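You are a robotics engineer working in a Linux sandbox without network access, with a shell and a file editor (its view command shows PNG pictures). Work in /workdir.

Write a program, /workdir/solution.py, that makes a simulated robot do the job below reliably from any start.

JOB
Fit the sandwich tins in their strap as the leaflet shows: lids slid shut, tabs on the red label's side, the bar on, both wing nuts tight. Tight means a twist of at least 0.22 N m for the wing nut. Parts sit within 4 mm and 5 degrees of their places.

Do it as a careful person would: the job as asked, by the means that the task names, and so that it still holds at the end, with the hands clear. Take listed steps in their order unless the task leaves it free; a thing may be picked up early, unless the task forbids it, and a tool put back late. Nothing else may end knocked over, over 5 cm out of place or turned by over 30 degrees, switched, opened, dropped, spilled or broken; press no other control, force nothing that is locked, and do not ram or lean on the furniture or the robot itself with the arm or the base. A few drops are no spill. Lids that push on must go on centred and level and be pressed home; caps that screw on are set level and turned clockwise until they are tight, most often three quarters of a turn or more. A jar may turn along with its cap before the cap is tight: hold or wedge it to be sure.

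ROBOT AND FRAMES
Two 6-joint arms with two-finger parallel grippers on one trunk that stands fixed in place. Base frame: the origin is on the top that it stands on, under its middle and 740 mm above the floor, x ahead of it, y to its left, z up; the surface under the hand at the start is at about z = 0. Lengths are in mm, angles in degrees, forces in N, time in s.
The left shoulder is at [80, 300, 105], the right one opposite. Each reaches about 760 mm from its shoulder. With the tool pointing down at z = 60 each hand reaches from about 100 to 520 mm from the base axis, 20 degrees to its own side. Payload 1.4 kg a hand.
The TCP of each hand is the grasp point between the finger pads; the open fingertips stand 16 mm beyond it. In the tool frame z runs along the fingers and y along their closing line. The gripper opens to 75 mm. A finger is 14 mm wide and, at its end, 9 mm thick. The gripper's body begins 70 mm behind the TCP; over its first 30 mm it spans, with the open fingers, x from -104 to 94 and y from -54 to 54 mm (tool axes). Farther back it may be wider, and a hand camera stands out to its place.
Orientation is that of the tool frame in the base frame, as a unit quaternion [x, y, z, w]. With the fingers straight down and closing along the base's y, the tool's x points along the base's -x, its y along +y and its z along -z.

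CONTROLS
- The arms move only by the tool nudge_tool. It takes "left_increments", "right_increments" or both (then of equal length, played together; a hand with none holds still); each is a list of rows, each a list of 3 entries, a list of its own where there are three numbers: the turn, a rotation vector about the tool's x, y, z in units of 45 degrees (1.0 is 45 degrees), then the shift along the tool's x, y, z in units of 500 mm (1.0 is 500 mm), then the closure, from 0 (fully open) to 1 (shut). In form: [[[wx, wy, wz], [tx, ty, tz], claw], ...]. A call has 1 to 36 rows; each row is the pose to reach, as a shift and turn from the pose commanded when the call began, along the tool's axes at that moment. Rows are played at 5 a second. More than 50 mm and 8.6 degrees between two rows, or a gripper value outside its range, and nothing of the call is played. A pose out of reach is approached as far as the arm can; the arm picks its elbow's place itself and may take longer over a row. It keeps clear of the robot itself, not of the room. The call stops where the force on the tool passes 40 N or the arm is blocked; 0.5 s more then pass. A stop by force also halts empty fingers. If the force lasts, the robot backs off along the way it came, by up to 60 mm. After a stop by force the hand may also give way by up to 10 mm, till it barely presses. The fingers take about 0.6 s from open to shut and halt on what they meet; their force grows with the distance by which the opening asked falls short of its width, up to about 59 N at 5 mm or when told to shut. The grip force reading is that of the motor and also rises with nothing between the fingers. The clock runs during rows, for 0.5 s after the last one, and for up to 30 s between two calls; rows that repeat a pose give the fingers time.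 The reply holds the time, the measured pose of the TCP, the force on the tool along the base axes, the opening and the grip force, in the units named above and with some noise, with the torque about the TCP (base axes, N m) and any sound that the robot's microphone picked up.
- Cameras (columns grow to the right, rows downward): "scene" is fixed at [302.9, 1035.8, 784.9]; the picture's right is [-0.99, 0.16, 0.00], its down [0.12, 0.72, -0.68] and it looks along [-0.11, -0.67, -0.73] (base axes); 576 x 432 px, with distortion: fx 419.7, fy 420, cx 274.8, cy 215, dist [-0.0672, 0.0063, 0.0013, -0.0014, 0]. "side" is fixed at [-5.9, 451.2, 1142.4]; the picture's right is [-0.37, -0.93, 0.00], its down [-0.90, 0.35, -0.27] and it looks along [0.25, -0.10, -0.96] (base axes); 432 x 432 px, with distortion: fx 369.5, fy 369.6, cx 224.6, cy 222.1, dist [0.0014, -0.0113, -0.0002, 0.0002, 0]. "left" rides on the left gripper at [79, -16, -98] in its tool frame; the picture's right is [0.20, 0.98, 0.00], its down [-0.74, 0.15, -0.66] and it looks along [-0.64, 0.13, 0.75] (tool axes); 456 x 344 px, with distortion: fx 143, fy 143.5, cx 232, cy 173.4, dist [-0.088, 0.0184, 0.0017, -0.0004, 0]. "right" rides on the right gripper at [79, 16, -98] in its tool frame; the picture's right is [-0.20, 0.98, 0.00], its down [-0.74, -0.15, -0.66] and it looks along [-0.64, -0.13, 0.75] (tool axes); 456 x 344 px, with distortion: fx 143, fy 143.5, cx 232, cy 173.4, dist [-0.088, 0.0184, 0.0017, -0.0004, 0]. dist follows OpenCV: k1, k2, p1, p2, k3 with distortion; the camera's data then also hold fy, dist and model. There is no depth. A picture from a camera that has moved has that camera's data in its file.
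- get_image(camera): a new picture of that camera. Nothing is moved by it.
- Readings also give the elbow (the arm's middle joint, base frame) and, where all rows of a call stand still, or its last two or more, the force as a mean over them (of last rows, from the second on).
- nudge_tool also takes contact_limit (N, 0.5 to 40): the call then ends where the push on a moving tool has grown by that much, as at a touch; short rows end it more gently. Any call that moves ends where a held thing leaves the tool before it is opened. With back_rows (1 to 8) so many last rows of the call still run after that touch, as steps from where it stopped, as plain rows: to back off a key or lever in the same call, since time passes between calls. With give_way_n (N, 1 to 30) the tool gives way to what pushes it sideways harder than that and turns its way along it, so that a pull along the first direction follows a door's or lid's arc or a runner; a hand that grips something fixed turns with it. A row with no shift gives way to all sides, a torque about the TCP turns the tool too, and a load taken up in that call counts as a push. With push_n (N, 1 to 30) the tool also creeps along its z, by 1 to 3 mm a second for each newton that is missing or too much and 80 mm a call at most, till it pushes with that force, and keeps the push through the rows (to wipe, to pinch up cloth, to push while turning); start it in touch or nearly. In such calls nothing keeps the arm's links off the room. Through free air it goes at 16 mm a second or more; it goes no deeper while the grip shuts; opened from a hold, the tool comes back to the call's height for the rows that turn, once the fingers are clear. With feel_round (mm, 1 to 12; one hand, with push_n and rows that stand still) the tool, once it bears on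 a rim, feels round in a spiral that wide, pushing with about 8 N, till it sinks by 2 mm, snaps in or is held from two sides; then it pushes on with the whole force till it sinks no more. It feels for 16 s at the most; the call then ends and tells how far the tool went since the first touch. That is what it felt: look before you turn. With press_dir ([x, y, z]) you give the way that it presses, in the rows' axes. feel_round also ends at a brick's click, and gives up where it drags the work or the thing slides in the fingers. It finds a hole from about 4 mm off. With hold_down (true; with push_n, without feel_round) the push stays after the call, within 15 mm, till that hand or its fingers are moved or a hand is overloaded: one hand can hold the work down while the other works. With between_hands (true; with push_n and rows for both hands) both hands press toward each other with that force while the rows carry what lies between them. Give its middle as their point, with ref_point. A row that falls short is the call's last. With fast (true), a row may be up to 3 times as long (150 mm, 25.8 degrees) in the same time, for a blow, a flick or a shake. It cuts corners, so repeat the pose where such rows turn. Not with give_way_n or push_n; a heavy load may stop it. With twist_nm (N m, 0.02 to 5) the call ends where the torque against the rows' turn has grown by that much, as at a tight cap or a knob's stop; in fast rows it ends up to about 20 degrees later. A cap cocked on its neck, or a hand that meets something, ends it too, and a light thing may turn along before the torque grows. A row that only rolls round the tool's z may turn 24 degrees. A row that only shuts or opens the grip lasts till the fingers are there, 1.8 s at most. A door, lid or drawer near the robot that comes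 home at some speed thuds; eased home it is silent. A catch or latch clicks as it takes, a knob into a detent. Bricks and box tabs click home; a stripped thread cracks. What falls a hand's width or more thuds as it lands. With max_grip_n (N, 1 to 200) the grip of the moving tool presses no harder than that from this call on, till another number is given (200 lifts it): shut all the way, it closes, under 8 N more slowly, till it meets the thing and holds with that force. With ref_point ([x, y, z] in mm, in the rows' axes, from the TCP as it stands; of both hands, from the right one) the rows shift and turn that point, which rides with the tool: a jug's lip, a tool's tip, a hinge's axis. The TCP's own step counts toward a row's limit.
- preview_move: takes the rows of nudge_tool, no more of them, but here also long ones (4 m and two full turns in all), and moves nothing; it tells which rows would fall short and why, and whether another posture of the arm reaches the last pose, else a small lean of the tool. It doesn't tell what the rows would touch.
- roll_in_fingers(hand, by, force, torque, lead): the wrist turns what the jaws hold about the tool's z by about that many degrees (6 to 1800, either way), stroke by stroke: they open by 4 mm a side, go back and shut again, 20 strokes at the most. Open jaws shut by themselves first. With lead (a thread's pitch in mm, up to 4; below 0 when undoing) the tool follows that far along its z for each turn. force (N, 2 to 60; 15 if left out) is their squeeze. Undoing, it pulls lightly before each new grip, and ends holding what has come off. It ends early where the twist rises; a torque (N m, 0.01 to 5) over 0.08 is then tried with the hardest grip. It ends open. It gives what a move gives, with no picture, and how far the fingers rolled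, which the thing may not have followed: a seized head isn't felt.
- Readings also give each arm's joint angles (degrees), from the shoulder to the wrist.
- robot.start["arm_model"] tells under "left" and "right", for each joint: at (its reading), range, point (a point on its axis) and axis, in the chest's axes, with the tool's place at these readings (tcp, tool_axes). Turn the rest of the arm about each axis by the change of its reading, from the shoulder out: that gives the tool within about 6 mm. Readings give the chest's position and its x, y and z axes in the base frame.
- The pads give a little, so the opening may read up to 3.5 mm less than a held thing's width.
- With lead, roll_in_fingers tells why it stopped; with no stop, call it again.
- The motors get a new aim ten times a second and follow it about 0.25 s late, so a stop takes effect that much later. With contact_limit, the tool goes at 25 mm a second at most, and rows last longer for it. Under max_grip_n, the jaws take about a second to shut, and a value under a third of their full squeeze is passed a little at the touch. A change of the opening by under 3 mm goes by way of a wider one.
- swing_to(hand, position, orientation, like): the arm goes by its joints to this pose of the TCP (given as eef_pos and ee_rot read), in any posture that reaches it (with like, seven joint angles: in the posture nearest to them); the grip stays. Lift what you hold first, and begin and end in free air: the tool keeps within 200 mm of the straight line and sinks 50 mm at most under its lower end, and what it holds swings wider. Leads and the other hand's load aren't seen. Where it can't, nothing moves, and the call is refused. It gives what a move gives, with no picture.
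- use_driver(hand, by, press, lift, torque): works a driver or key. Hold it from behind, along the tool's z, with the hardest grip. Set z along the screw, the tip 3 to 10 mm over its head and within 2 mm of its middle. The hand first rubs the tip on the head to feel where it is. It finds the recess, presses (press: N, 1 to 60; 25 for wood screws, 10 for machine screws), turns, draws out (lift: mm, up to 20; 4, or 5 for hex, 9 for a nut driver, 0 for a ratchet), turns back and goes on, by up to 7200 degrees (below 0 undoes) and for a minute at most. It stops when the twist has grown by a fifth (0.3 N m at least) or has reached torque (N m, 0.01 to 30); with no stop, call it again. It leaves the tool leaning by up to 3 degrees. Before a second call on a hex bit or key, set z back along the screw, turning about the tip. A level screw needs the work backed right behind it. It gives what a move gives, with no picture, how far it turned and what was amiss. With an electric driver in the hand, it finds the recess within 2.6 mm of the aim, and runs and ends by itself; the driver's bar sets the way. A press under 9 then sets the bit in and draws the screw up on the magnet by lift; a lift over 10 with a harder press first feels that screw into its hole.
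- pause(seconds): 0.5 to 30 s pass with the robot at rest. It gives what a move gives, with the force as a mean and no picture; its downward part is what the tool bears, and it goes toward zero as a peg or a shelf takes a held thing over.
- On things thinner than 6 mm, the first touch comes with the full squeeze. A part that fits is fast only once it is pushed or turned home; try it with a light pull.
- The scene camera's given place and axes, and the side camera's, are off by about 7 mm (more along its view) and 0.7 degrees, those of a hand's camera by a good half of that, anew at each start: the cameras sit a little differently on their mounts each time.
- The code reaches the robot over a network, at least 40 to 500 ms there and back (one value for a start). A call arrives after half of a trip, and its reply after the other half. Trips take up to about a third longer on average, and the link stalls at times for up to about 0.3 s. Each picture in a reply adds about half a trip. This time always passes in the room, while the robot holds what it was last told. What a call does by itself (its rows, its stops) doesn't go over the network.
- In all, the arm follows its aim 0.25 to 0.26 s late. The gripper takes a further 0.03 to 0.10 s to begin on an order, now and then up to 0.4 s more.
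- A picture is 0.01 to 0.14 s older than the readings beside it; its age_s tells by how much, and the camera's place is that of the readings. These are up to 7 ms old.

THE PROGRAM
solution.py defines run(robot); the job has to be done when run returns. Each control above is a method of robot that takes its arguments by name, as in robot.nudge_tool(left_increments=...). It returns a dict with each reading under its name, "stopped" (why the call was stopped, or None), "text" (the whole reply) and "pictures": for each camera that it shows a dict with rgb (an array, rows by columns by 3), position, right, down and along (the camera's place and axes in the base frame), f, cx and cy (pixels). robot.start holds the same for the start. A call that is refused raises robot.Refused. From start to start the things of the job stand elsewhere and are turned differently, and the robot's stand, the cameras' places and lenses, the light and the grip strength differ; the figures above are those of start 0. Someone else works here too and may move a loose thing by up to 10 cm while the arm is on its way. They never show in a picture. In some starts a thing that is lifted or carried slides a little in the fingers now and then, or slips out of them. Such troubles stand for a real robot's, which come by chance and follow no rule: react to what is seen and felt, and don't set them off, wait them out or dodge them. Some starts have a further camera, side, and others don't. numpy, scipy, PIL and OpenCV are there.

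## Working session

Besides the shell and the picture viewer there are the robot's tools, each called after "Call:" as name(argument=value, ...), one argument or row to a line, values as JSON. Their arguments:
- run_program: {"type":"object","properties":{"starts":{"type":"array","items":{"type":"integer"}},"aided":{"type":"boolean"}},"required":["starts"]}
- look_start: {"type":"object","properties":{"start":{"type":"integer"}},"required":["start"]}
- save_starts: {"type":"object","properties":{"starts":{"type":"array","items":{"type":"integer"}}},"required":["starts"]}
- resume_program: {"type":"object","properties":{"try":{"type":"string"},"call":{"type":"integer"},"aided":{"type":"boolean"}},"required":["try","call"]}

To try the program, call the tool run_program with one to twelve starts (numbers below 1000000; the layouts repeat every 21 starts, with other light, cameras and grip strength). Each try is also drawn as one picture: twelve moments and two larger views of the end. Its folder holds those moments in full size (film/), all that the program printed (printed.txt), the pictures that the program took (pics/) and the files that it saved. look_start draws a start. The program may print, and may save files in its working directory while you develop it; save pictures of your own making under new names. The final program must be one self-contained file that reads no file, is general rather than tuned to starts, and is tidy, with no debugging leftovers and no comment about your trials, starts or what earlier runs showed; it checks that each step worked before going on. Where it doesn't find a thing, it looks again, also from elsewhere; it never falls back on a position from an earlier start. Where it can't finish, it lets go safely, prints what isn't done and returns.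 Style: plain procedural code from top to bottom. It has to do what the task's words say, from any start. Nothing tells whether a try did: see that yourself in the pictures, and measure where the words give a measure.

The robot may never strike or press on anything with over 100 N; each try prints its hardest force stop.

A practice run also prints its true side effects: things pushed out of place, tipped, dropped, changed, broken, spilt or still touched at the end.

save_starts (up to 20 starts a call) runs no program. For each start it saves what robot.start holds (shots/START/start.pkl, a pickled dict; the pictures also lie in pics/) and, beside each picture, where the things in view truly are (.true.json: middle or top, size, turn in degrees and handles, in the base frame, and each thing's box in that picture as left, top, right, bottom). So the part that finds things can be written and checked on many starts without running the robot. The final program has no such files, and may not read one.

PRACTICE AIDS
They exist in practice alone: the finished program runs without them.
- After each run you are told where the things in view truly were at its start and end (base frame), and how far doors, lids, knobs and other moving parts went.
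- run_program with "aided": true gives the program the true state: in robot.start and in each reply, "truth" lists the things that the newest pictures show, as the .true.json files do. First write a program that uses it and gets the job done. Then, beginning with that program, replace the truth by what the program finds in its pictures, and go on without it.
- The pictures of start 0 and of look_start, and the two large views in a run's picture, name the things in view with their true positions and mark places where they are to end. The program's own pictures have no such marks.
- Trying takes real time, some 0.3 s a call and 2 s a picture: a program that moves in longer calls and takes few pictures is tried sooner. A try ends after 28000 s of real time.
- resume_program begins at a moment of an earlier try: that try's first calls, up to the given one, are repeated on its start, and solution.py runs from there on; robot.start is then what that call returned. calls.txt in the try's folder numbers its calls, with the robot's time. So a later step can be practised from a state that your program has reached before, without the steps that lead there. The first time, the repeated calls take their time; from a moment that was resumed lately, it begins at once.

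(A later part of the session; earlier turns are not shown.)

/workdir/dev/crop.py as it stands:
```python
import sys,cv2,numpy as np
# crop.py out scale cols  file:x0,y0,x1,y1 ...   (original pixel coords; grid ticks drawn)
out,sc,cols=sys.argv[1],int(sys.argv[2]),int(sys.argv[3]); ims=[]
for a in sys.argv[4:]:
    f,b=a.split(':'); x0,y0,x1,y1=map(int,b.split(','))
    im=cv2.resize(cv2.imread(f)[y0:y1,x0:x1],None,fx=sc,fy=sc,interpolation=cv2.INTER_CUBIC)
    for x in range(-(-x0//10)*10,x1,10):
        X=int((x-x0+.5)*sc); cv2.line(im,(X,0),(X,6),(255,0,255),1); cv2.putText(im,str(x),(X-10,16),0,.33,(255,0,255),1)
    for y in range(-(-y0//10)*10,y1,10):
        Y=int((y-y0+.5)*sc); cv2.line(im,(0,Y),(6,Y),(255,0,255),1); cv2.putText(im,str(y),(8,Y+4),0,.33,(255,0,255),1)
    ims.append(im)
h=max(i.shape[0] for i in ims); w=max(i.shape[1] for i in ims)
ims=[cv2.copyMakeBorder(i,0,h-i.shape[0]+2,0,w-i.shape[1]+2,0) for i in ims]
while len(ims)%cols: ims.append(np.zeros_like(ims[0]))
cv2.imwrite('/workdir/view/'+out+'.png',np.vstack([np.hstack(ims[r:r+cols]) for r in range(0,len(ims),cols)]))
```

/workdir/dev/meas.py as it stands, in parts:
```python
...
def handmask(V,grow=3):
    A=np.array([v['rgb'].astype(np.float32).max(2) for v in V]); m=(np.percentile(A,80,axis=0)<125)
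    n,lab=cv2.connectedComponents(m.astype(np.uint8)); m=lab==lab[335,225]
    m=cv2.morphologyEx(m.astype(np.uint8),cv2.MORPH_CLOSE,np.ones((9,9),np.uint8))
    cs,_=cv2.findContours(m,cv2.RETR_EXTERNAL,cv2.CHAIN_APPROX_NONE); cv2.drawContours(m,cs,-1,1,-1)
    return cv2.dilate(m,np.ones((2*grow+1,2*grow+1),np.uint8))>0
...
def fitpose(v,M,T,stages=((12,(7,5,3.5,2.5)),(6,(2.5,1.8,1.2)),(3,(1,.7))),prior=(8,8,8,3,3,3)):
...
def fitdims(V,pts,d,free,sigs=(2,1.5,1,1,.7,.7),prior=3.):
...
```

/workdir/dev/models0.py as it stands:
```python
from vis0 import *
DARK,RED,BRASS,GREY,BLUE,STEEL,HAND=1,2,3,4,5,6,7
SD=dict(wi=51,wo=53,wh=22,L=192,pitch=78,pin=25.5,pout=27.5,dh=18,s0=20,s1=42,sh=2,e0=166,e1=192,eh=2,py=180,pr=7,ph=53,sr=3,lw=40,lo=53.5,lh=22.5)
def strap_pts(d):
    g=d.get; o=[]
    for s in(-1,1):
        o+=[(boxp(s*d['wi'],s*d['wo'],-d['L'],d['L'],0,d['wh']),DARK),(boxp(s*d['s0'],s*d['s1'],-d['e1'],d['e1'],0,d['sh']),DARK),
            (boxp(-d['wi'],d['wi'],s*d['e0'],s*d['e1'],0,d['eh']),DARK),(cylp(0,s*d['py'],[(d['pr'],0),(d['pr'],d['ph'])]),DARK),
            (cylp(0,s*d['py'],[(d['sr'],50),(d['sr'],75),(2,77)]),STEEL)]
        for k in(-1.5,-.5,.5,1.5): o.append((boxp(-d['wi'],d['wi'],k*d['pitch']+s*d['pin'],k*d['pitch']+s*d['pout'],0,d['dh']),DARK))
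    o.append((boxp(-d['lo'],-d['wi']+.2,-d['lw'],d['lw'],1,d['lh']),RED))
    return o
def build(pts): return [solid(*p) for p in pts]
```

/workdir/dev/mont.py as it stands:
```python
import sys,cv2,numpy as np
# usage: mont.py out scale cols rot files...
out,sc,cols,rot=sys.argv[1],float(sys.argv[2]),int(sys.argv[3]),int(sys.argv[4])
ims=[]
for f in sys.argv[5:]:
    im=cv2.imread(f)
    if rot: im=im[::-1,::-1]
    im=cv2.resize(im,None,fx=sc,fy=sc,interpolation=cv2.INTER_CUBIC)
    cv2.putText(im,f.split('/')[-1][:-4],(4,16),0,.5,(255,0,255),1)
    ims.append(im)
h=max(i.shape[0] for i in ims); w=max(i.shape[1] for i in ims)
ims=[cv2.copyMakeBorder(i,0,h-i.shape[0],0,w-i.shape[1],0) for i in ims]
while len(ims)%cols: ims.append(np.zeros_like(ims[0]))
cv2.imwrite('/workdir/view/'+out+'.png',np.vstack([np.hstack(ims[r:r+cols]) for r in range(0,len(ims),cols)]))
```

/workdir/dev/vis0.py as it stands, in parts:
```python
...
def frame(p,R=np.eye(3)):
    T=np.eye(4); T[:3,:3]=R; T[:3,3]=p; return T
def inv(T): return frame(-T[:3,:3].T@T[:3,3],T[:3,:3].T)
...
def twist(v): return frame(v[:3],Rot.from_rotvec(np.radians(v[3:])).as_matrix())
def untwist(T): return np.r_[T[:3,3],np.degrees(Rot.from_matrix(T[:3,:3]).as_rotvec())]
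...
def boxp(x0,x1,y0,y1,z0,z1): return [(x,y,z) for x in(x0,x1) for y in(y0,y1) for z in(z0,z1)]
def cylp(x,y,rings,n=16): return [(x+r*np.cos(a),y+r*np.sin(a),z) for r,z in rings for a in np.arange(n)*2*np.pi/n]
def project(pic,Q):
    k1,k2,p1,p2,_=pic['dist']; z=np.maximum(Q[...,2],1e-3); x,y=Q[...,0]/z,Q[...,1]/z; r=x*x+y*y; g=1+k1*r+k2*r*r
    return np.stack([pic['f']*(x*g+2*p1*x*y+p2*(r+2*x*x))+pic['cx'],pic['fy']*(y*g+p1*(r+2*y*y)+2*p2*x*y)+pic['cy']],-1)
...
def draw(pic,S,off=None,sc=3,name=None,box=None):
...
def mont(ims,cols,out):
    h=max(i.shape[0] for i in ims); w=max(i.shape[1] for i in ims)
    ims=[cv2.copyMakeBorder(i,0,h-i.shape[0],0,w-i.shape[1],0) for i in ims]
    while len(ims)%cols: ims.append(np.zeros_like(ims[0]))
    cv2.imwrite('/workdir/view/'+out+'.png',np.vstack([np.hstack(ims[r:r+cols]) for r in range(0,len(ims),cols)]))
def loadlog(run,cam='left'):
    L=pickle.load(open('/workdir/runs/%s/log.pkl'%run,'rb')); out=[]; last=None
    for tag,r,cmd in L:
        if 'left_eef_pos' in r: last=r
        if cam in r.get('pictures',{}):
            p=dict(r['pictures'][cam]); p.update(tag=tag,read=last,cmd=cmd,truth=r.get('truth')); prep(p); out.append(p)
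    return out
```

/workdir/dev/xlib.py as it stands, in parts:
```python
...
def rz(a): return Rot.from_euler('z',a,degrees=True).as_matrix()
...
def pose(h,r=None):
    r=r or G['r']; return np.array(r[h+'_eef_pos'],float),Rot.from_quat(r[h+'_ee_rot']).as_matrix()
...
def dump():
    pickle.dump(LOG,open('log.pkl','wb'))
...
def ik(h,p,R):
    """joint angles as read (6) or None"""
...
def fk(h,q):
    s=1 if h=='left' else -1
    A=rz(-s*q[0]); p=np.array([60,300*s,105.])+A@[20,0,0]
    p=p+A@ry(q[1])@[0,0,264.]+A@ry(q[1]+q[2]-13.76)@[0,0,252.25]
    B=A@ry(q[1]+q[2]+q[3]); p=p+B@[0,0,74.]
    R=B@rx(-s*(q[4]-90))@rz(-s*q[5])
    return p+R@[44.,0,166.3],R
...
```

```bash
cd /workdir/dev; cat >> models0.py <<'EOF'
SD=dict(wi=49.8,wo=52.5,wh=22.3,L=192,pitch=82.5,pin=24.6,pout=26.2,dh=17.2,s0=21.7,s1=38.1,sh=1.2,e0=168.6,e1=192.4,eh=4.2,py=180,pr=6.9,ph=52,sr=2.7,lw=40,lo=53.1,lh=22.6)
TD=dict(tl=50,tw=25,bl=48,bw=23,h=48,c=1.5,lw=28,lz=45.5,ll=49.5,lt=44,le=27)
def ring(l,w,c,z): return [(a*(l-u),b*(w-v),z) for a in(-1,1) for b in(-1,1) for u,v in((0,c*2),(c*.6,c*.6),(c*2,0))]
def tin_pts(d):
    o=[(ring(d['bl']-1,d['bw']-1,d['c'],0)+ring(d['bl'],d['bw'],d['c'],1.5)+ring(d['tl'],d['tw'],d['c'],d['h']),BRASS)]
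    for s in(-1,1):
        o.append(([(a*x,s*y,z) for a in(-1,1) for x,y,zz in((d['ll'],23,d['lz']),(d['ll'],d['le'],d['lz']),(d['lt'],d['lw'],d['lz'])) for z in(zz,d['h'])],BRASS))
    return o
LD=dict(l=51.5,w=30.5,z0=6,z1=8,c0=-49,c1=42,ci=28.7,fi=26,fz=1.5,t0=-43,t1=-13,tw=2,th=25,tc=2,sw=20,sz=2)
def lid_pts(d):
    o=[(boxp(-d['l'],d['l'],-d['w'],d['w'],d['z0'],d['z1']),GREY),
       (boxp(d['t0'],d['t1'],-d['tw'],d['tw'],d['z1']-1,d['th']-d['tc'])+boxp(d['t0']+d['tc'],d['t1']-d['tc'],-d['tw'],d['tw'],d['th'],d['th'])[::2],RED),
       (boxp(-d['l'],-d['l']+1.5,-d['sw'],d['sw'],d['sz'],d['z0']+1),GREY)]
    for s in(-1,1): o+=[(boxp(d['c0'],d['c1'],s*d['ci'],s*d['w'],0,d['z0']+1),GREY),(boxp(d['c0'],d['c1'],s*d['fi'],s*d['w'],0,d['fz']),GREY)]
    return o
BD=dict(l=192,w=11,h=8)
def bar_pts(d): return [(boxp(-d['w'],d['w'],-d['l'],d['l'],0,d['h']),BLUE)]
ND=dict(r=7.5,r1=7,hh=8,t=1.5,a0=5,az=2,b=17.5,bz=12,c=17.5,cz=18,e=14.5,h=21,f=10,fz=19,g=5,gz=8)
def nut_pts(d):
    o=[(cylp(0,0,[(d['r'],0),(d['r1'],d['hh'])]),STEEL)]
    for s in(-1,1): o.append(([(x,s*y,z) for x in(-d['t'],d['t']) for y,z in((d['a0'],d['az']),(d['b'],d['bz']),(d['c'],d['cz']),(d['e'],d['h']),(d['f'],d['fz']),(d['g'],d['gz']))],STEEL))
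    return o
EOF
cat > cal.py <<'EOF'
from meas import *
from xlib import ik,fk,pose
from scipy.optimize import least_squares
np.set_printoptions(precision=2,suppress=True,linewidth=170)
def armcam(x,v): return frame([60,300,0])@twist(x[12:18])@frame([-60,-300,0])@frame(*fk('left',v['q']+x[:6]))@twist(x[6:12])@v['m']
def prepv(V):
    for v in V:
        p,R=pose('left',v['read']); v['q']=ik('left',p,R); v['m']=twist(np.array([78.55,-16.15,-97.4,-34.36,-27.87,74.7]))
def solve(G,x0):
    def res(x):
        r=[]
        for v in G:
            A=v['Ct']; B=armcam(x,v); r.append(np.r_[A[:3,3]-B[:3,3],np.degrees(Rot.from_matrix(A[:3,:3]@B[:3,:3].T).as_rotvec())*2])
        return np.array(r)
    pr=np.r_[[3]*6,[4]*3,[.5]*3,12,12,8,.3,.7,.01]
    s=least_squares(lambda x:np.r_[res(x).ravel(),x/pr],x0,loss='soft_l1'); print(len(G),s.x,np.median(abs(res(s.x)),0)); return s.x
if __name__=='__main__':
    M=build(strap_pts(SD)); out={}
    for key,runs in((0,['009_start0','004_start0']),(4,['009_start4']),(15,['008_start15'])):
        V=[]
        for run in runs:
            try: W=loadlog(run)
            except Exception as e: print(e); continue
            for v in W: v['run']=run
            V+=[v for v in W if not v['tag'].startswith('back')]
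        prepv(V); m=handmask([v for v in V if v['tag']!='finger'],2)
        st=[t for t in pickle.load(open('/workdir/shots/%d/start.pkl'%key,'rb')).get('truth',V[0]['truth']) if t['name']=='tin strap'][0]
        Tw=frame(st['centre'][:2]+[0],rz(st['yaw']+90)); x=np.zeros(18)
        for rnd in range(3):
            G=[]
            for v in V:
                v['mask']=m; T,S=fitpose(v,M,inv(armcam(x,v))@Tw)
                v.pop('Ct',None)
                if S is not None and len(S['e'])>500 and S['fit']>.7: v['Ct']=Tw@inv(T); G.append(v)
            x=solve(G,x)
        for v in V: v['C']=v.get('Ct',armcam(x,v)); v['read']={k:a for k,a in v['read'].items() if k!='pictures'}
        out[key]=(x,V)
    pickle.dump(out,open('views.pkl','wb'))
EOF
export OMP_NUM_THREADS=1; time python cal.py
```

```text
30 [  0.93   1.01  -0.27  -3.26   1.24   0.83   1.68  -2.11  -4.4   -0.02   0.01   0.   -12.25   2.26  -4.7   -0.13  -1.28  -0.  ] [0.68 0.33 0.74 0.47 0.35 0.23]
34 [  0.8    0.83  -0.    -3.52   1.21   0.73   1.65  -2.11  -4.46  -0.05   0.08   0.   -12.47   1.7   -4.4   -0.09  -1.28  -0.  ] [0.67 0.45 0.6  0.4  0.32 0.22]
34 [  0.8    0.83   0.02  -3.54   1.22   0.73   1.64  -2.08  -4.51  -0.04   0.08   0.   -12.47   1.67  -4.39  -0.08  -1.28  -0.  ] [0.69 0.44 0.58 0.4  0.32 0.22]
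27 [ 0.41  0.71 -0.52  0.05  1.57 -0.44  5.   -0.27 -6.    0.16 -0.22  0.02 -1.04 -1.41 -5.67 -0.1  -0.81 -0.  ] [0.68 0.54 0.57 0.19 0.63 0.14]
27 [ 0.45  0.75 -0.54  0.05  1.6  -0.41  5.14 -0.27 -6.14  0.2  -0.23  0.01 -0.96 -1.24 -5.88 -0.08 -0.85 -0.  ] [0.69 0.49 0.5  0.21 0.55 0.15]
27 [ 0.45  0.74 -0.5   0.01  1.6  -0.4   5.12 -0.28 -6.24  0.2  -0.22  0.01 -0.97 -1.2  -5.84 -0.08 -0.85 -0.  ] [0.65 0.5  0.51 0.2  0.56 0.15]
11 [ 0.14  0.32  1.86 -1.6   0.16 -1.43 -1.57  0.41  2.16 -0.06 -0.6   0.03  3.4  -2.06  1.77  0.16 -1.3   0.  ] [0.69 0.59 0.73 0.33 0.34 0.52]
10 [ 0.22  0.45  1.6  -1.35  0.16 -1.36 -1.43  0.49  2.22 -0.   -0.58  0.03  3.69 -1.57  0.72  0.16 -1.43 -0.  ] [0.79 0.53 1.02 0.55 0.4  0.49]
10 [ 0.21  0.45  1.61 -1.36  0.15 -1.37 -1.46  0.47  2.19 -0.01 -0.58  0.03  3.7  -1.58  0.78  0.16 -1.43 -0.  ] [0.79 0.55 1.01 0.56 0.41 0.48]
real	2m0.364s
user	1m58.294s
sys	0m1.493s
```

```bash
cd /workdir/dev; cat > m5.py <<'EOF'
from cal import *
import sys
out=pickle.load(open('views.pkl','rb'))
name,pts,d0,dyaw,z0={'tin':('sandwich tin',tin_pts,TD,90,0),'lid':('sliding lid',lid_pts,LD,90,0),'nut':('wing nut',nut_pts,ND,90,0),'bar':('locking bar',bar_pts,BD,90,14)}[sys.argv[1]]
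maxd=float(sys.argv[2]); free=sys.argv[3].split(',')
W=[]
for key,(x,V) in out.items():
    for v in V:
        if v['tag']=='finger': continue
        tr=v['truth'] or [t for u in V if u['truth'] for t in u['truth']][:14]
        for t in tr:
            if t['name']==name and t['tilt']==0 and t['foot_top_z'][0]==z0:
                T=inv(v['C'])@frame(t['centre'][:2]+[z0],rz(t['yaw']+dyaw)); c=app(T,np.array([0,0,t['size'][2]/2]))
                if np.linalg.norm(c)<maxd and c[2]>0:
                    u=project(v,c)
                    if 10<u[0]<446 and 0<u[1]<330 and not v['mask'][int(u[1]),int(u[0])]: W.append(dict(v,T0=T,key=key,dist=np.linalg.norm(c)))
print(len(W)); d=dict(d0)
for rnd in range(2):
    M=build(pts(d))
    for v in W: v['T'],v['S']=fitpose(v,M,v['T0'],prior=(2,2,1,.7,.7,1.5),stages=((8,(5,3.5,2.5)),(4,(1.8,1.2)),(3,(1,.7))))
    W=[v for v in W if v['S'] is not None]; f=np.array([v['S']['fit'] for v in W]); print(np.sort(f).round(2))
    good=[v for v in W if v['S']['fit']>np.median(f)*.85]
    d=fitdims(good,pts,d,free,sigs=(1.5,1,.7,.7),prior=2)
M=build(pts(d)); ims=[]; W.sort(key=lambda v:v['dist'])
print('mean shift',np.median([untwist(inv(v['T0'])@v['T']) for v in good],0))
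for v in W[:24:2]:
    T,S=fitpose(v,M,v['T'],stages=((3,(1,.7)),),prior=(2,2,1,.7,.7,1.5))
    lo=np.maximum(S['uv'].min(0)-10,0).astype(int); hi=(S['uv'].max(0)+10).astype(int); sc=int(np.clip(450/max(hi-lo),1,8))
    ims.append(draw(v,S,S['e'],sc=sc,box=[*lo,*hi],name='%d %d %.2f'%(v['key'],v['dist'],S['fit'])))
mont(ims,4,sys.argv[1])
EOF
export OMP_NUM_THREADS=1; (python m5.py tin 200 tw,bl,bw,c,lw,lz,ll,lt,le,h > tin.txt &  python m5.py lid 210 w,z1,z0,t0,t1,tw,th,tc,c0,c1 > lid.txt; wait); cat tin.txt lid.txt
```

```text
17
8Traceback (most recent call last):
  File "/workdir/dev/m5.py", line 20, in <module>
    for v in W: v['T'],v['S']=fitpose(v,M,v['T0'],prior=(2,2,1,.7,.7,1.5),stages=((8,(5,3.5,2.5)),(4,(1.8,1.2)),(3,(1,.7))))
                              ~~~~~~~^^^^^^^^^^^^^^^^^^^^^^^^^^^^^^^^^^^^^^^^^^^^^^^^^^^^^^^^^^^^^^^^^^^^^^^^^^^^^^^^^^^^^^^
  File "/workdir/dev/meas.py", line 24, in fitpose
    S=measure(v,M,T,reach); x=np.zeros(6)
  File "/workdir/dev/meas.py", line 9, in measure
    S=samples(v,[(M,T)]+extra,[0])
  File "/workdir/dev/vis0.py", line 54, in samples
    t=np.linspace(0,1,25); Q=app(T,A[e]+t[:,None]*(B[e]-A[e])); uv=np.clip(project(pic,Q),-5,[W+5,H+5])
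                                                                           ~~~~~~~^^^^^^^
  File "/workdir/dev/vis0.py", line 24, in project
    k1,k2,p1,p2,_=pic['dist']; z=np.maximum(Q[...,2],1e-3); x,y=Q[...,0]/z,Q[...,1]/z; r=x*x+y*y; g=1+k1*r+k2*r*r
    ^^^^^^^^^^^^^
TypeError: cannot unpack non-iterable numpy.float64 object
Traceback (most recent call last):
  File "/workdir/dev/m5.py", line 20, in <module>
    for v in W: v['T'],v['S']=fitpose(v,M,v['T0'],prior=(2,2,1,.7,.7,1.5),stages=((8,(5,3.5,2.5)),(4,(1.8,1.2)),(3,(1,.7))))
                              ~~~~~~~^^^^^^^^^^^^^^^^^^^^^^^^^^^^^^^^^^^^^^^^^^^^^^^^^^^^^^^^^^^^^^^^^^^^^^^^^^^^^^^^^^^^^^^
  File "/workdir/dev/meas.py", line 24, in fitpose
    S=measure(v,M,T,reach); x=np.zeros(6)
  File "/workdir/dev/meas.py", line 9, in measure
    S=samples(v,[(M,T)]+extra,[0])
  File "/workdir/dev/vis0.py", line 54, in samples
    t=np.linspace(0,1,25); Q=app(T,A[e]+t[:,None]*(B[e]-A[e])); uv=np.clip(project(pic,Q),-5,[W+5,H+5])
                                                                           ~~~~~~~^^^^^^^
  File "/workdir/dev/vis0.py", line 24, in project
    k1,k2,p1,p2,_=pic['dist']; z=np.maximum(Q[...,2],1e-3); x,y=Q[...,0]/z,Q[...,1]/z; r=x*x+y*y; g=1+k1*r+k2*r*r
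    ^^^^^^^^^^^^^
TypeError: cannot unpack non-iterable numpy.float64 object
```

View /workdir/view/tin.png

```text
The path /workdir/view/tin.png does not exist. Please provide a valid path.
```

View /workdir/view/lid.png

```text
The path /workdir/view/lid.png does not exist. Please provide a valid path.
```

```bash
cd /workdir/dev; sed -i "s/dist=np.linalg.norm(c)/far=np.linalg.norm(c)/; s/v\['dist'\]/v['far']/g" m5.py
export OMP_NUM_THREADS=1; (python m5.py tin 240 tw,bl,bw,c,lw,lz,ll,lt,le,h > tin.txt &  python m5.py lid 260 w,z1,z0,t0,t1,tw,th,tc,c0,c1 > lid.txt; wait); cat tin.txt lid.txt
```

```text
29
[0.18 0.21 0.29 0.32 0.37 0.46 0.55 0.6  0.6  0.61 0.63 0.63 0.63 0.68 0.69 0.69 0.72 0.72 0.73 0.73 0.75 0.75 0.76 0.77 0.77 0.79 0.81 0.84 0.86]
tw=24.54(0.21), bl=48.46(0.19), bw=22.26(0.22), c=1.31(0.18), lw=28.39(0.17), lz=45.40(0.23), ll=50.42(0.14), lt=43.08(0.73), le=26.22(0.19), h=47.33(0.22)
[0.2  0.21 0.3  0.32 0.46 0.51 0.55 0.6  0.61 0.61 0.63 0.64 0.68 0.68 0.68 0.71 0.71 0.72 0.72 0.74 0.76 0.77 0.79 0.79 0.81 0.81 0.84 0.86 0.86]
tw=24.59(0.21), bl=48.68(0.21), bw=22.24(0.22), c=1.41(0.18), lw=28.33(0.17), lz=45.49(0.23), ll=50.51(0.15), lt=42.77(0.69), le=25.93(0.17), h=47.15(0.22)
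mean shift [ 1.75  0.7   1.11  0.22 -0.5   0.01]
17
[0.56 0.56 0.57 0.63 0.71 0.72 0.73 0.75 0.75 0.75 0.75 0.76 0.76 0.78 0.79 0.8  0.82]
w=30.92(0.18), z1=9.24(0.30), z0=8.25(0.31), t0=-47.40(0.47), t1=-14.46(0.74), tw=1.87(0.14), th=26.81(0.48), tc=3.08(0.92), c0=-48.74(0.49), c1=42.67(1.12)
[0.48 0.55 0.67 0.69 0.73 0.75 0.75 0.77 0.78 0.78 0.79 0.79 0.81 0.81 0.81 0.82 0.84]
w=31.60(0.16), z1=8.95(0.25), z0=8.00(0.25), t0=-48.19(0.40), t1=-15.22(0.63), tw=1.93(0.13), th=27.06(0.43), tc=4.54(0.68), c0=-48.04(0.33), c1=43.32(1.02)
mean shift [ 3.17 -0.63 -6.57  0.18 -1.1  -0.41]
```

View /workdir/view/tin.png

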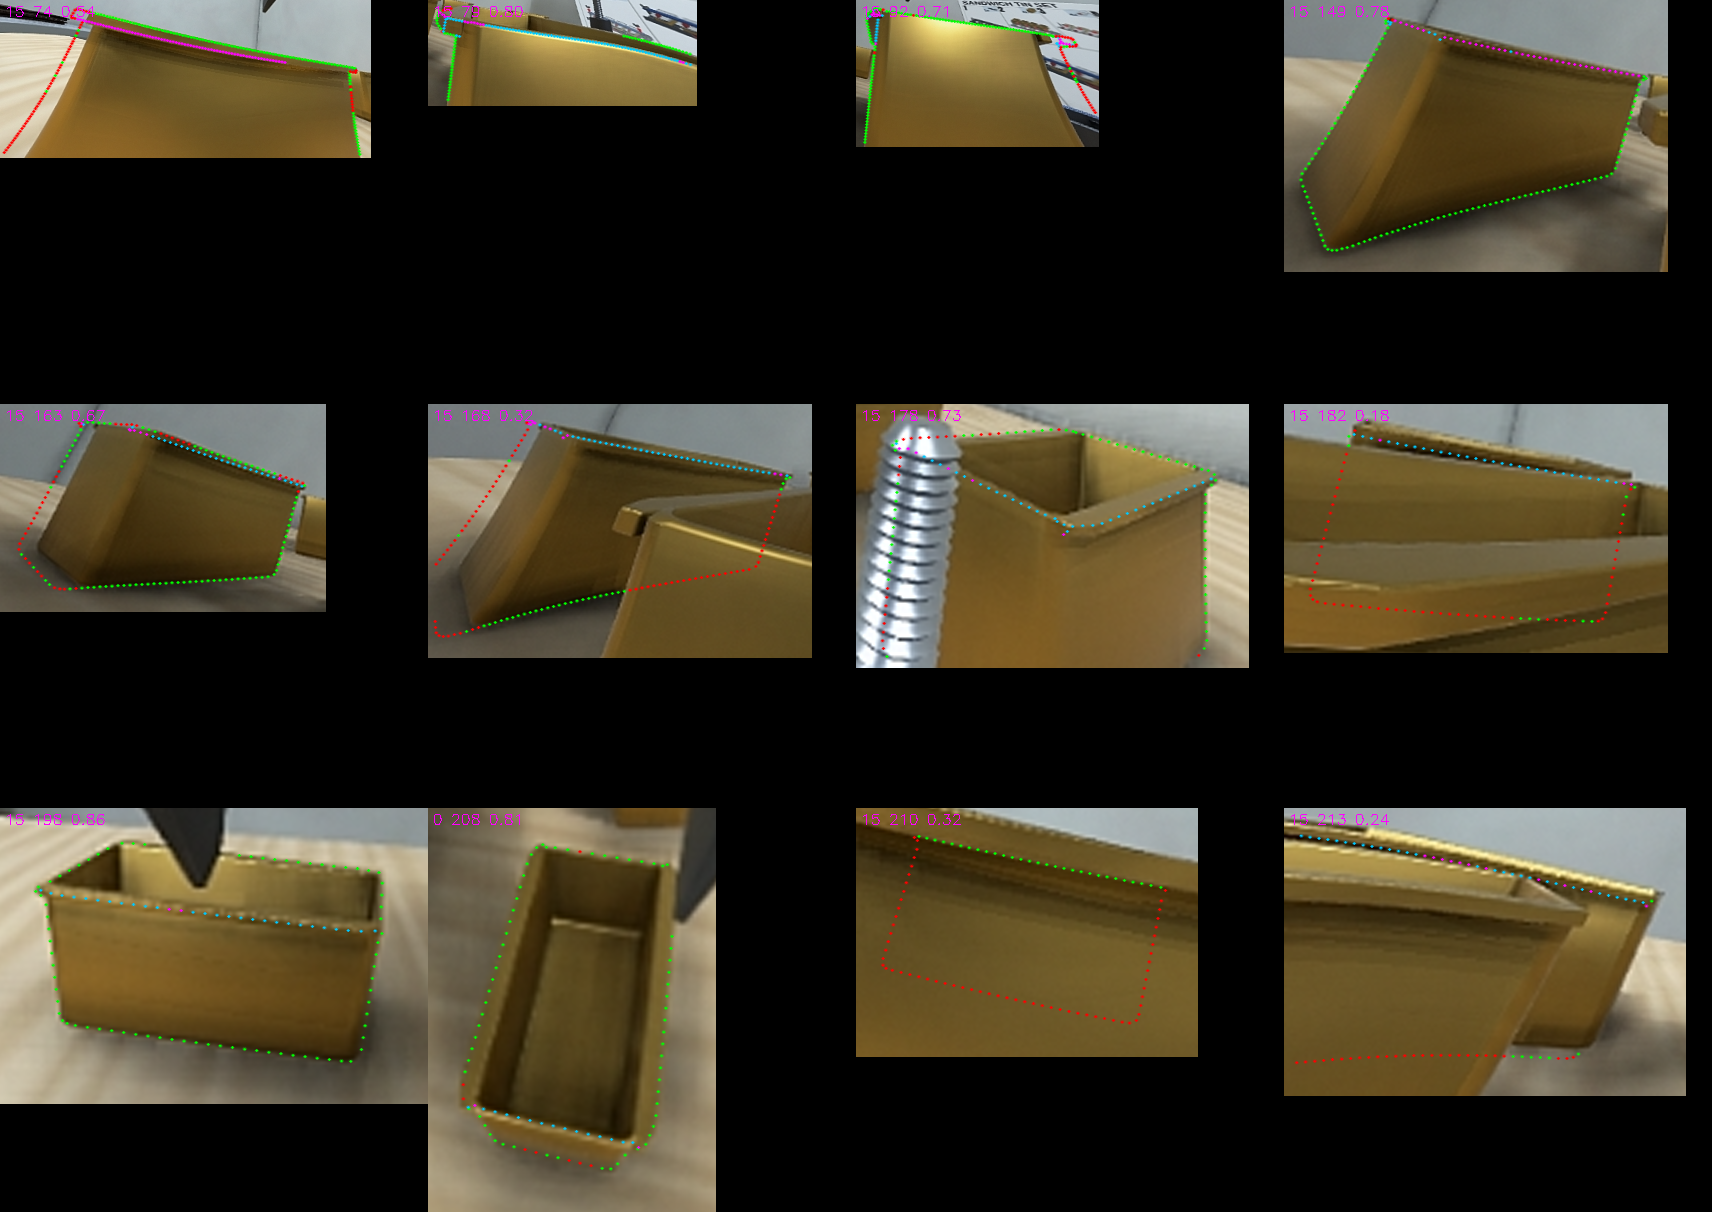

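View /workdir/view/lid.png

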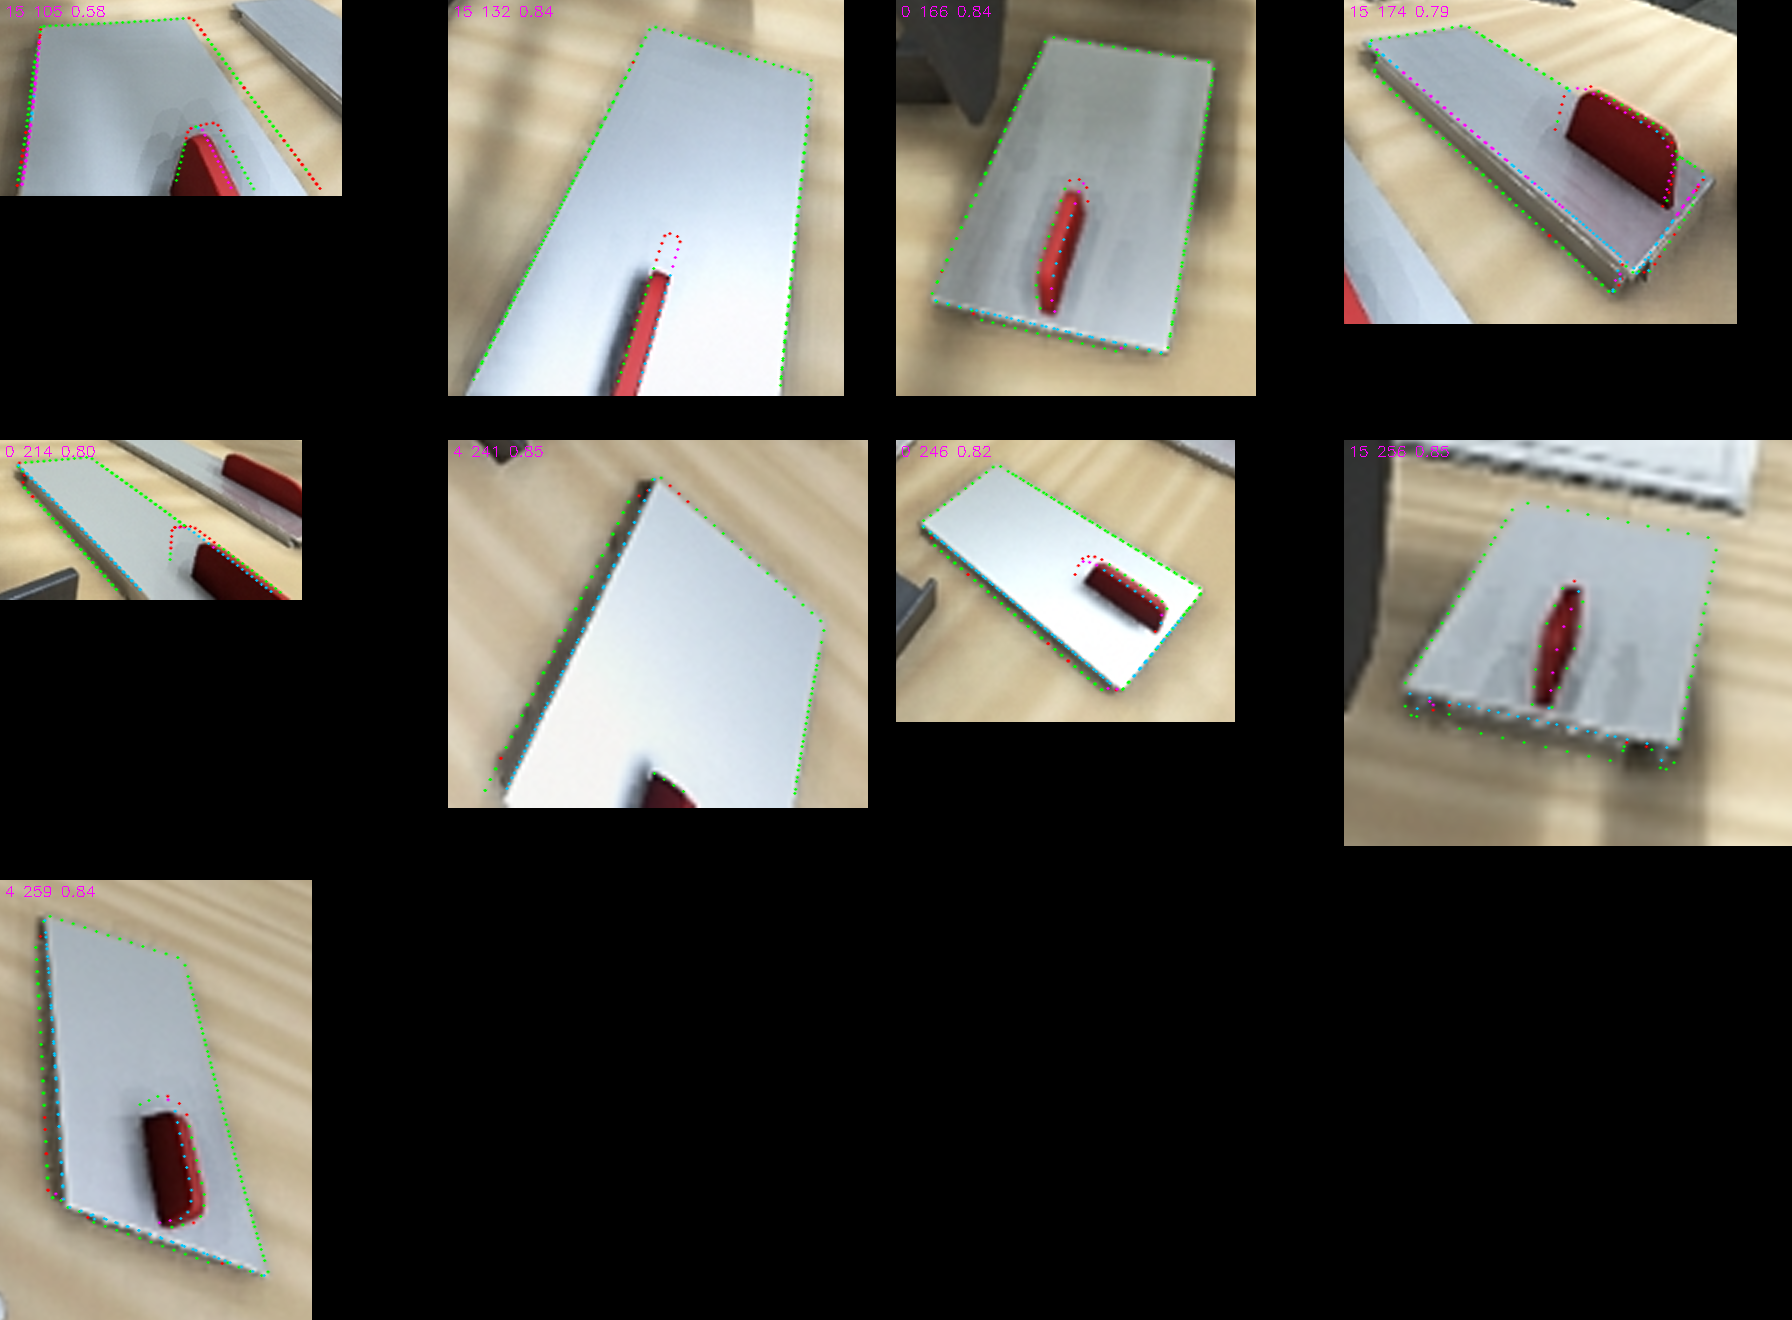

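```bash
cd /workdir; python dev/crop.py a 6 3 runs/008_start15/pics/075_left.png:0,0,456,344 >/dev/null; python dev/mont.py a 2 2 1 runs/008_start15/pics/{075,077,080}_left.png runs/007_start0/pics/027_left.png; python dev/crop.py b 7 3 runs/007_start0/pics/029_left.png:120,0,270,140 runs/007_start0/pics/025_left.png:130,0,220,140 runs/007_start0/pics/027_left.png:100,0,220,200
```

```text
(no output)
```

View /workdir/view/a.png

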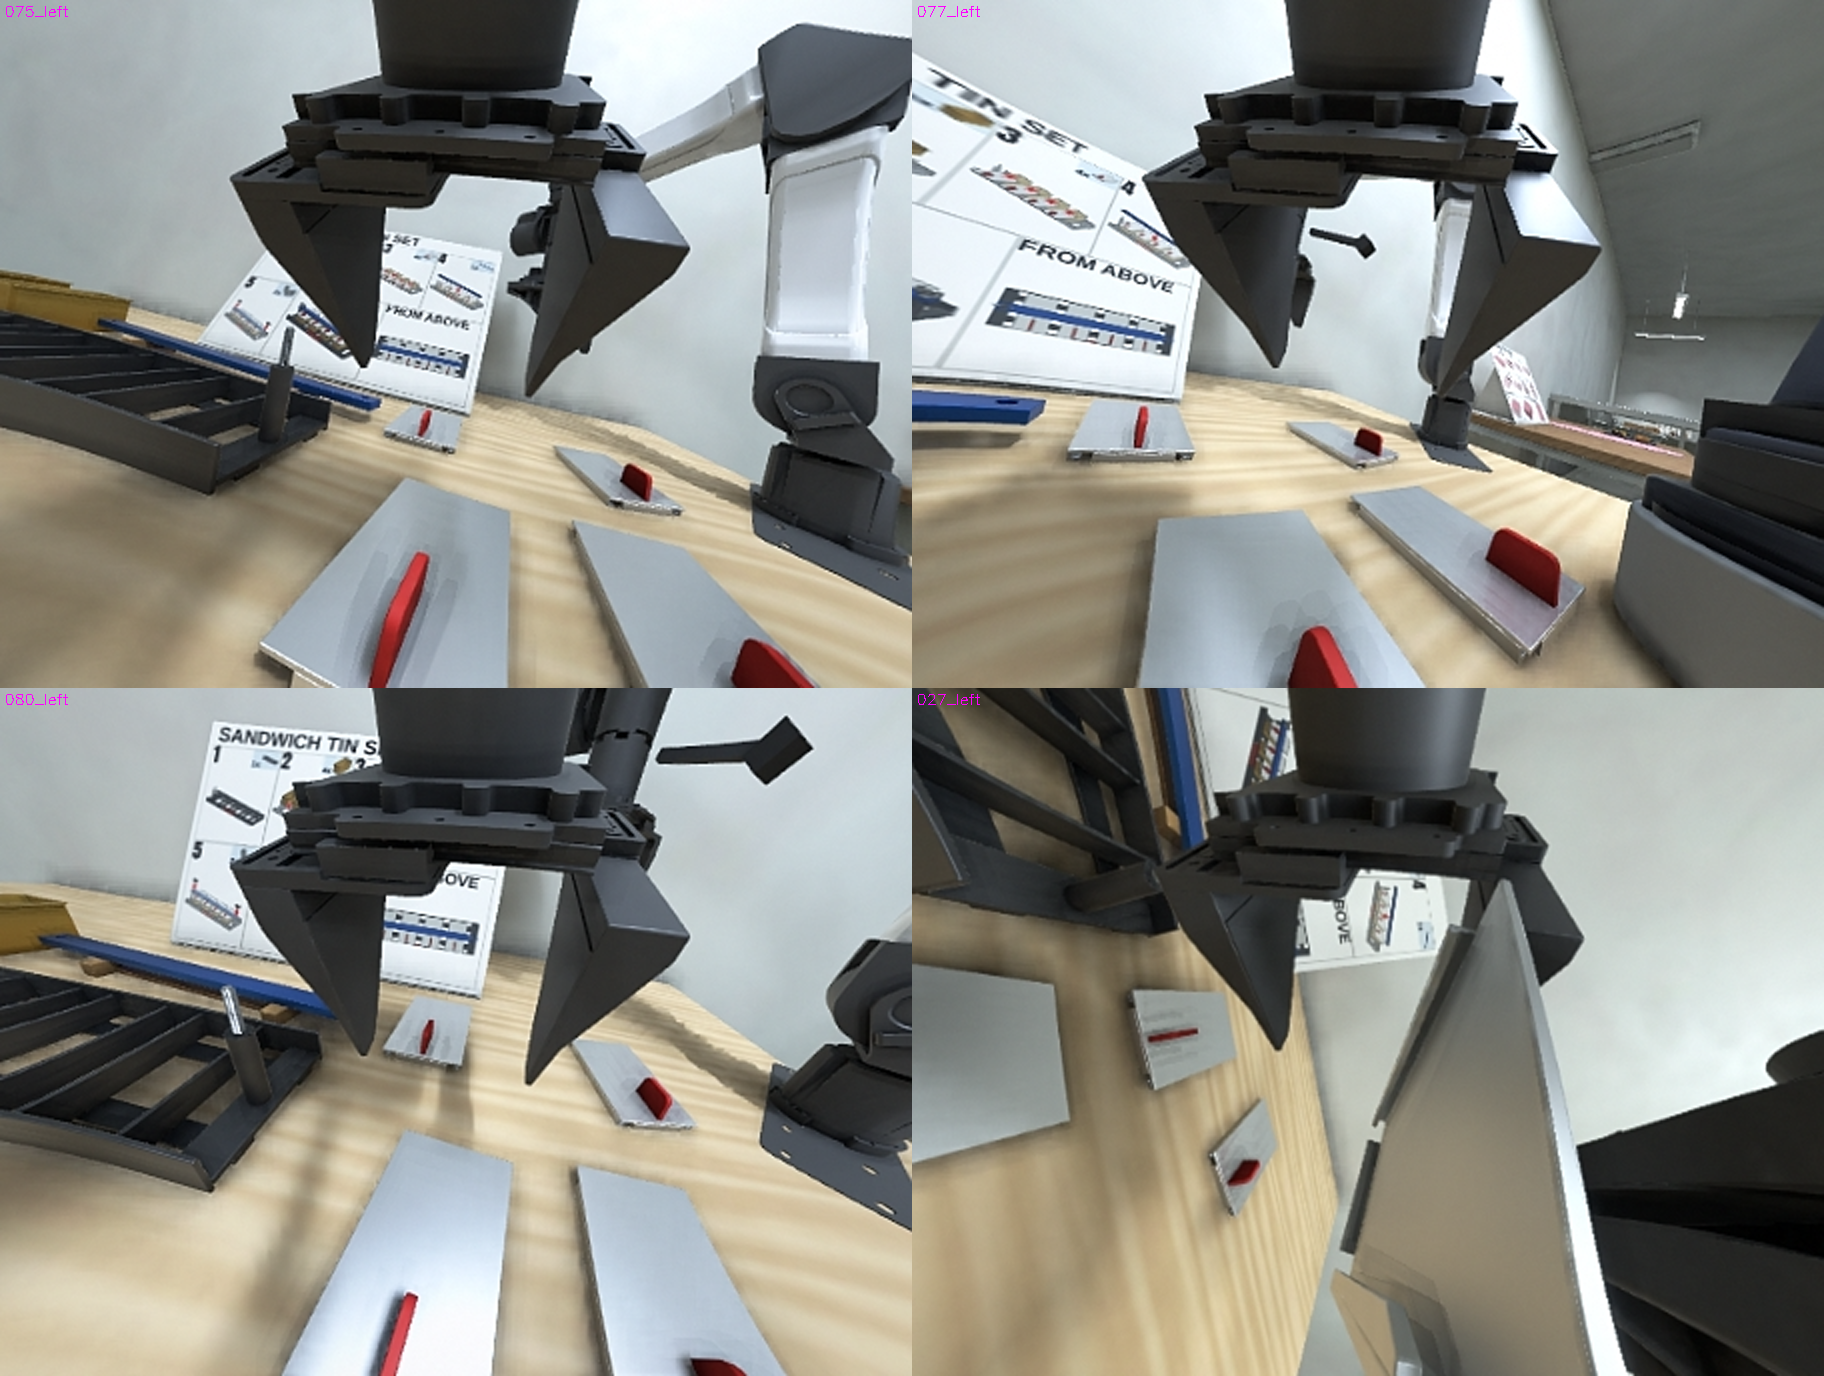

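```bash
cd /workdir; python dev/crop.py b 5 3 runs/007_start0/pics/029_left.png:125,0,265,220 runs/007_start0/pics/025_left.png:135,0,225,275 runs/007_start0/pics/034_left.png:160,0,230,175
```

```text
(no output)
```

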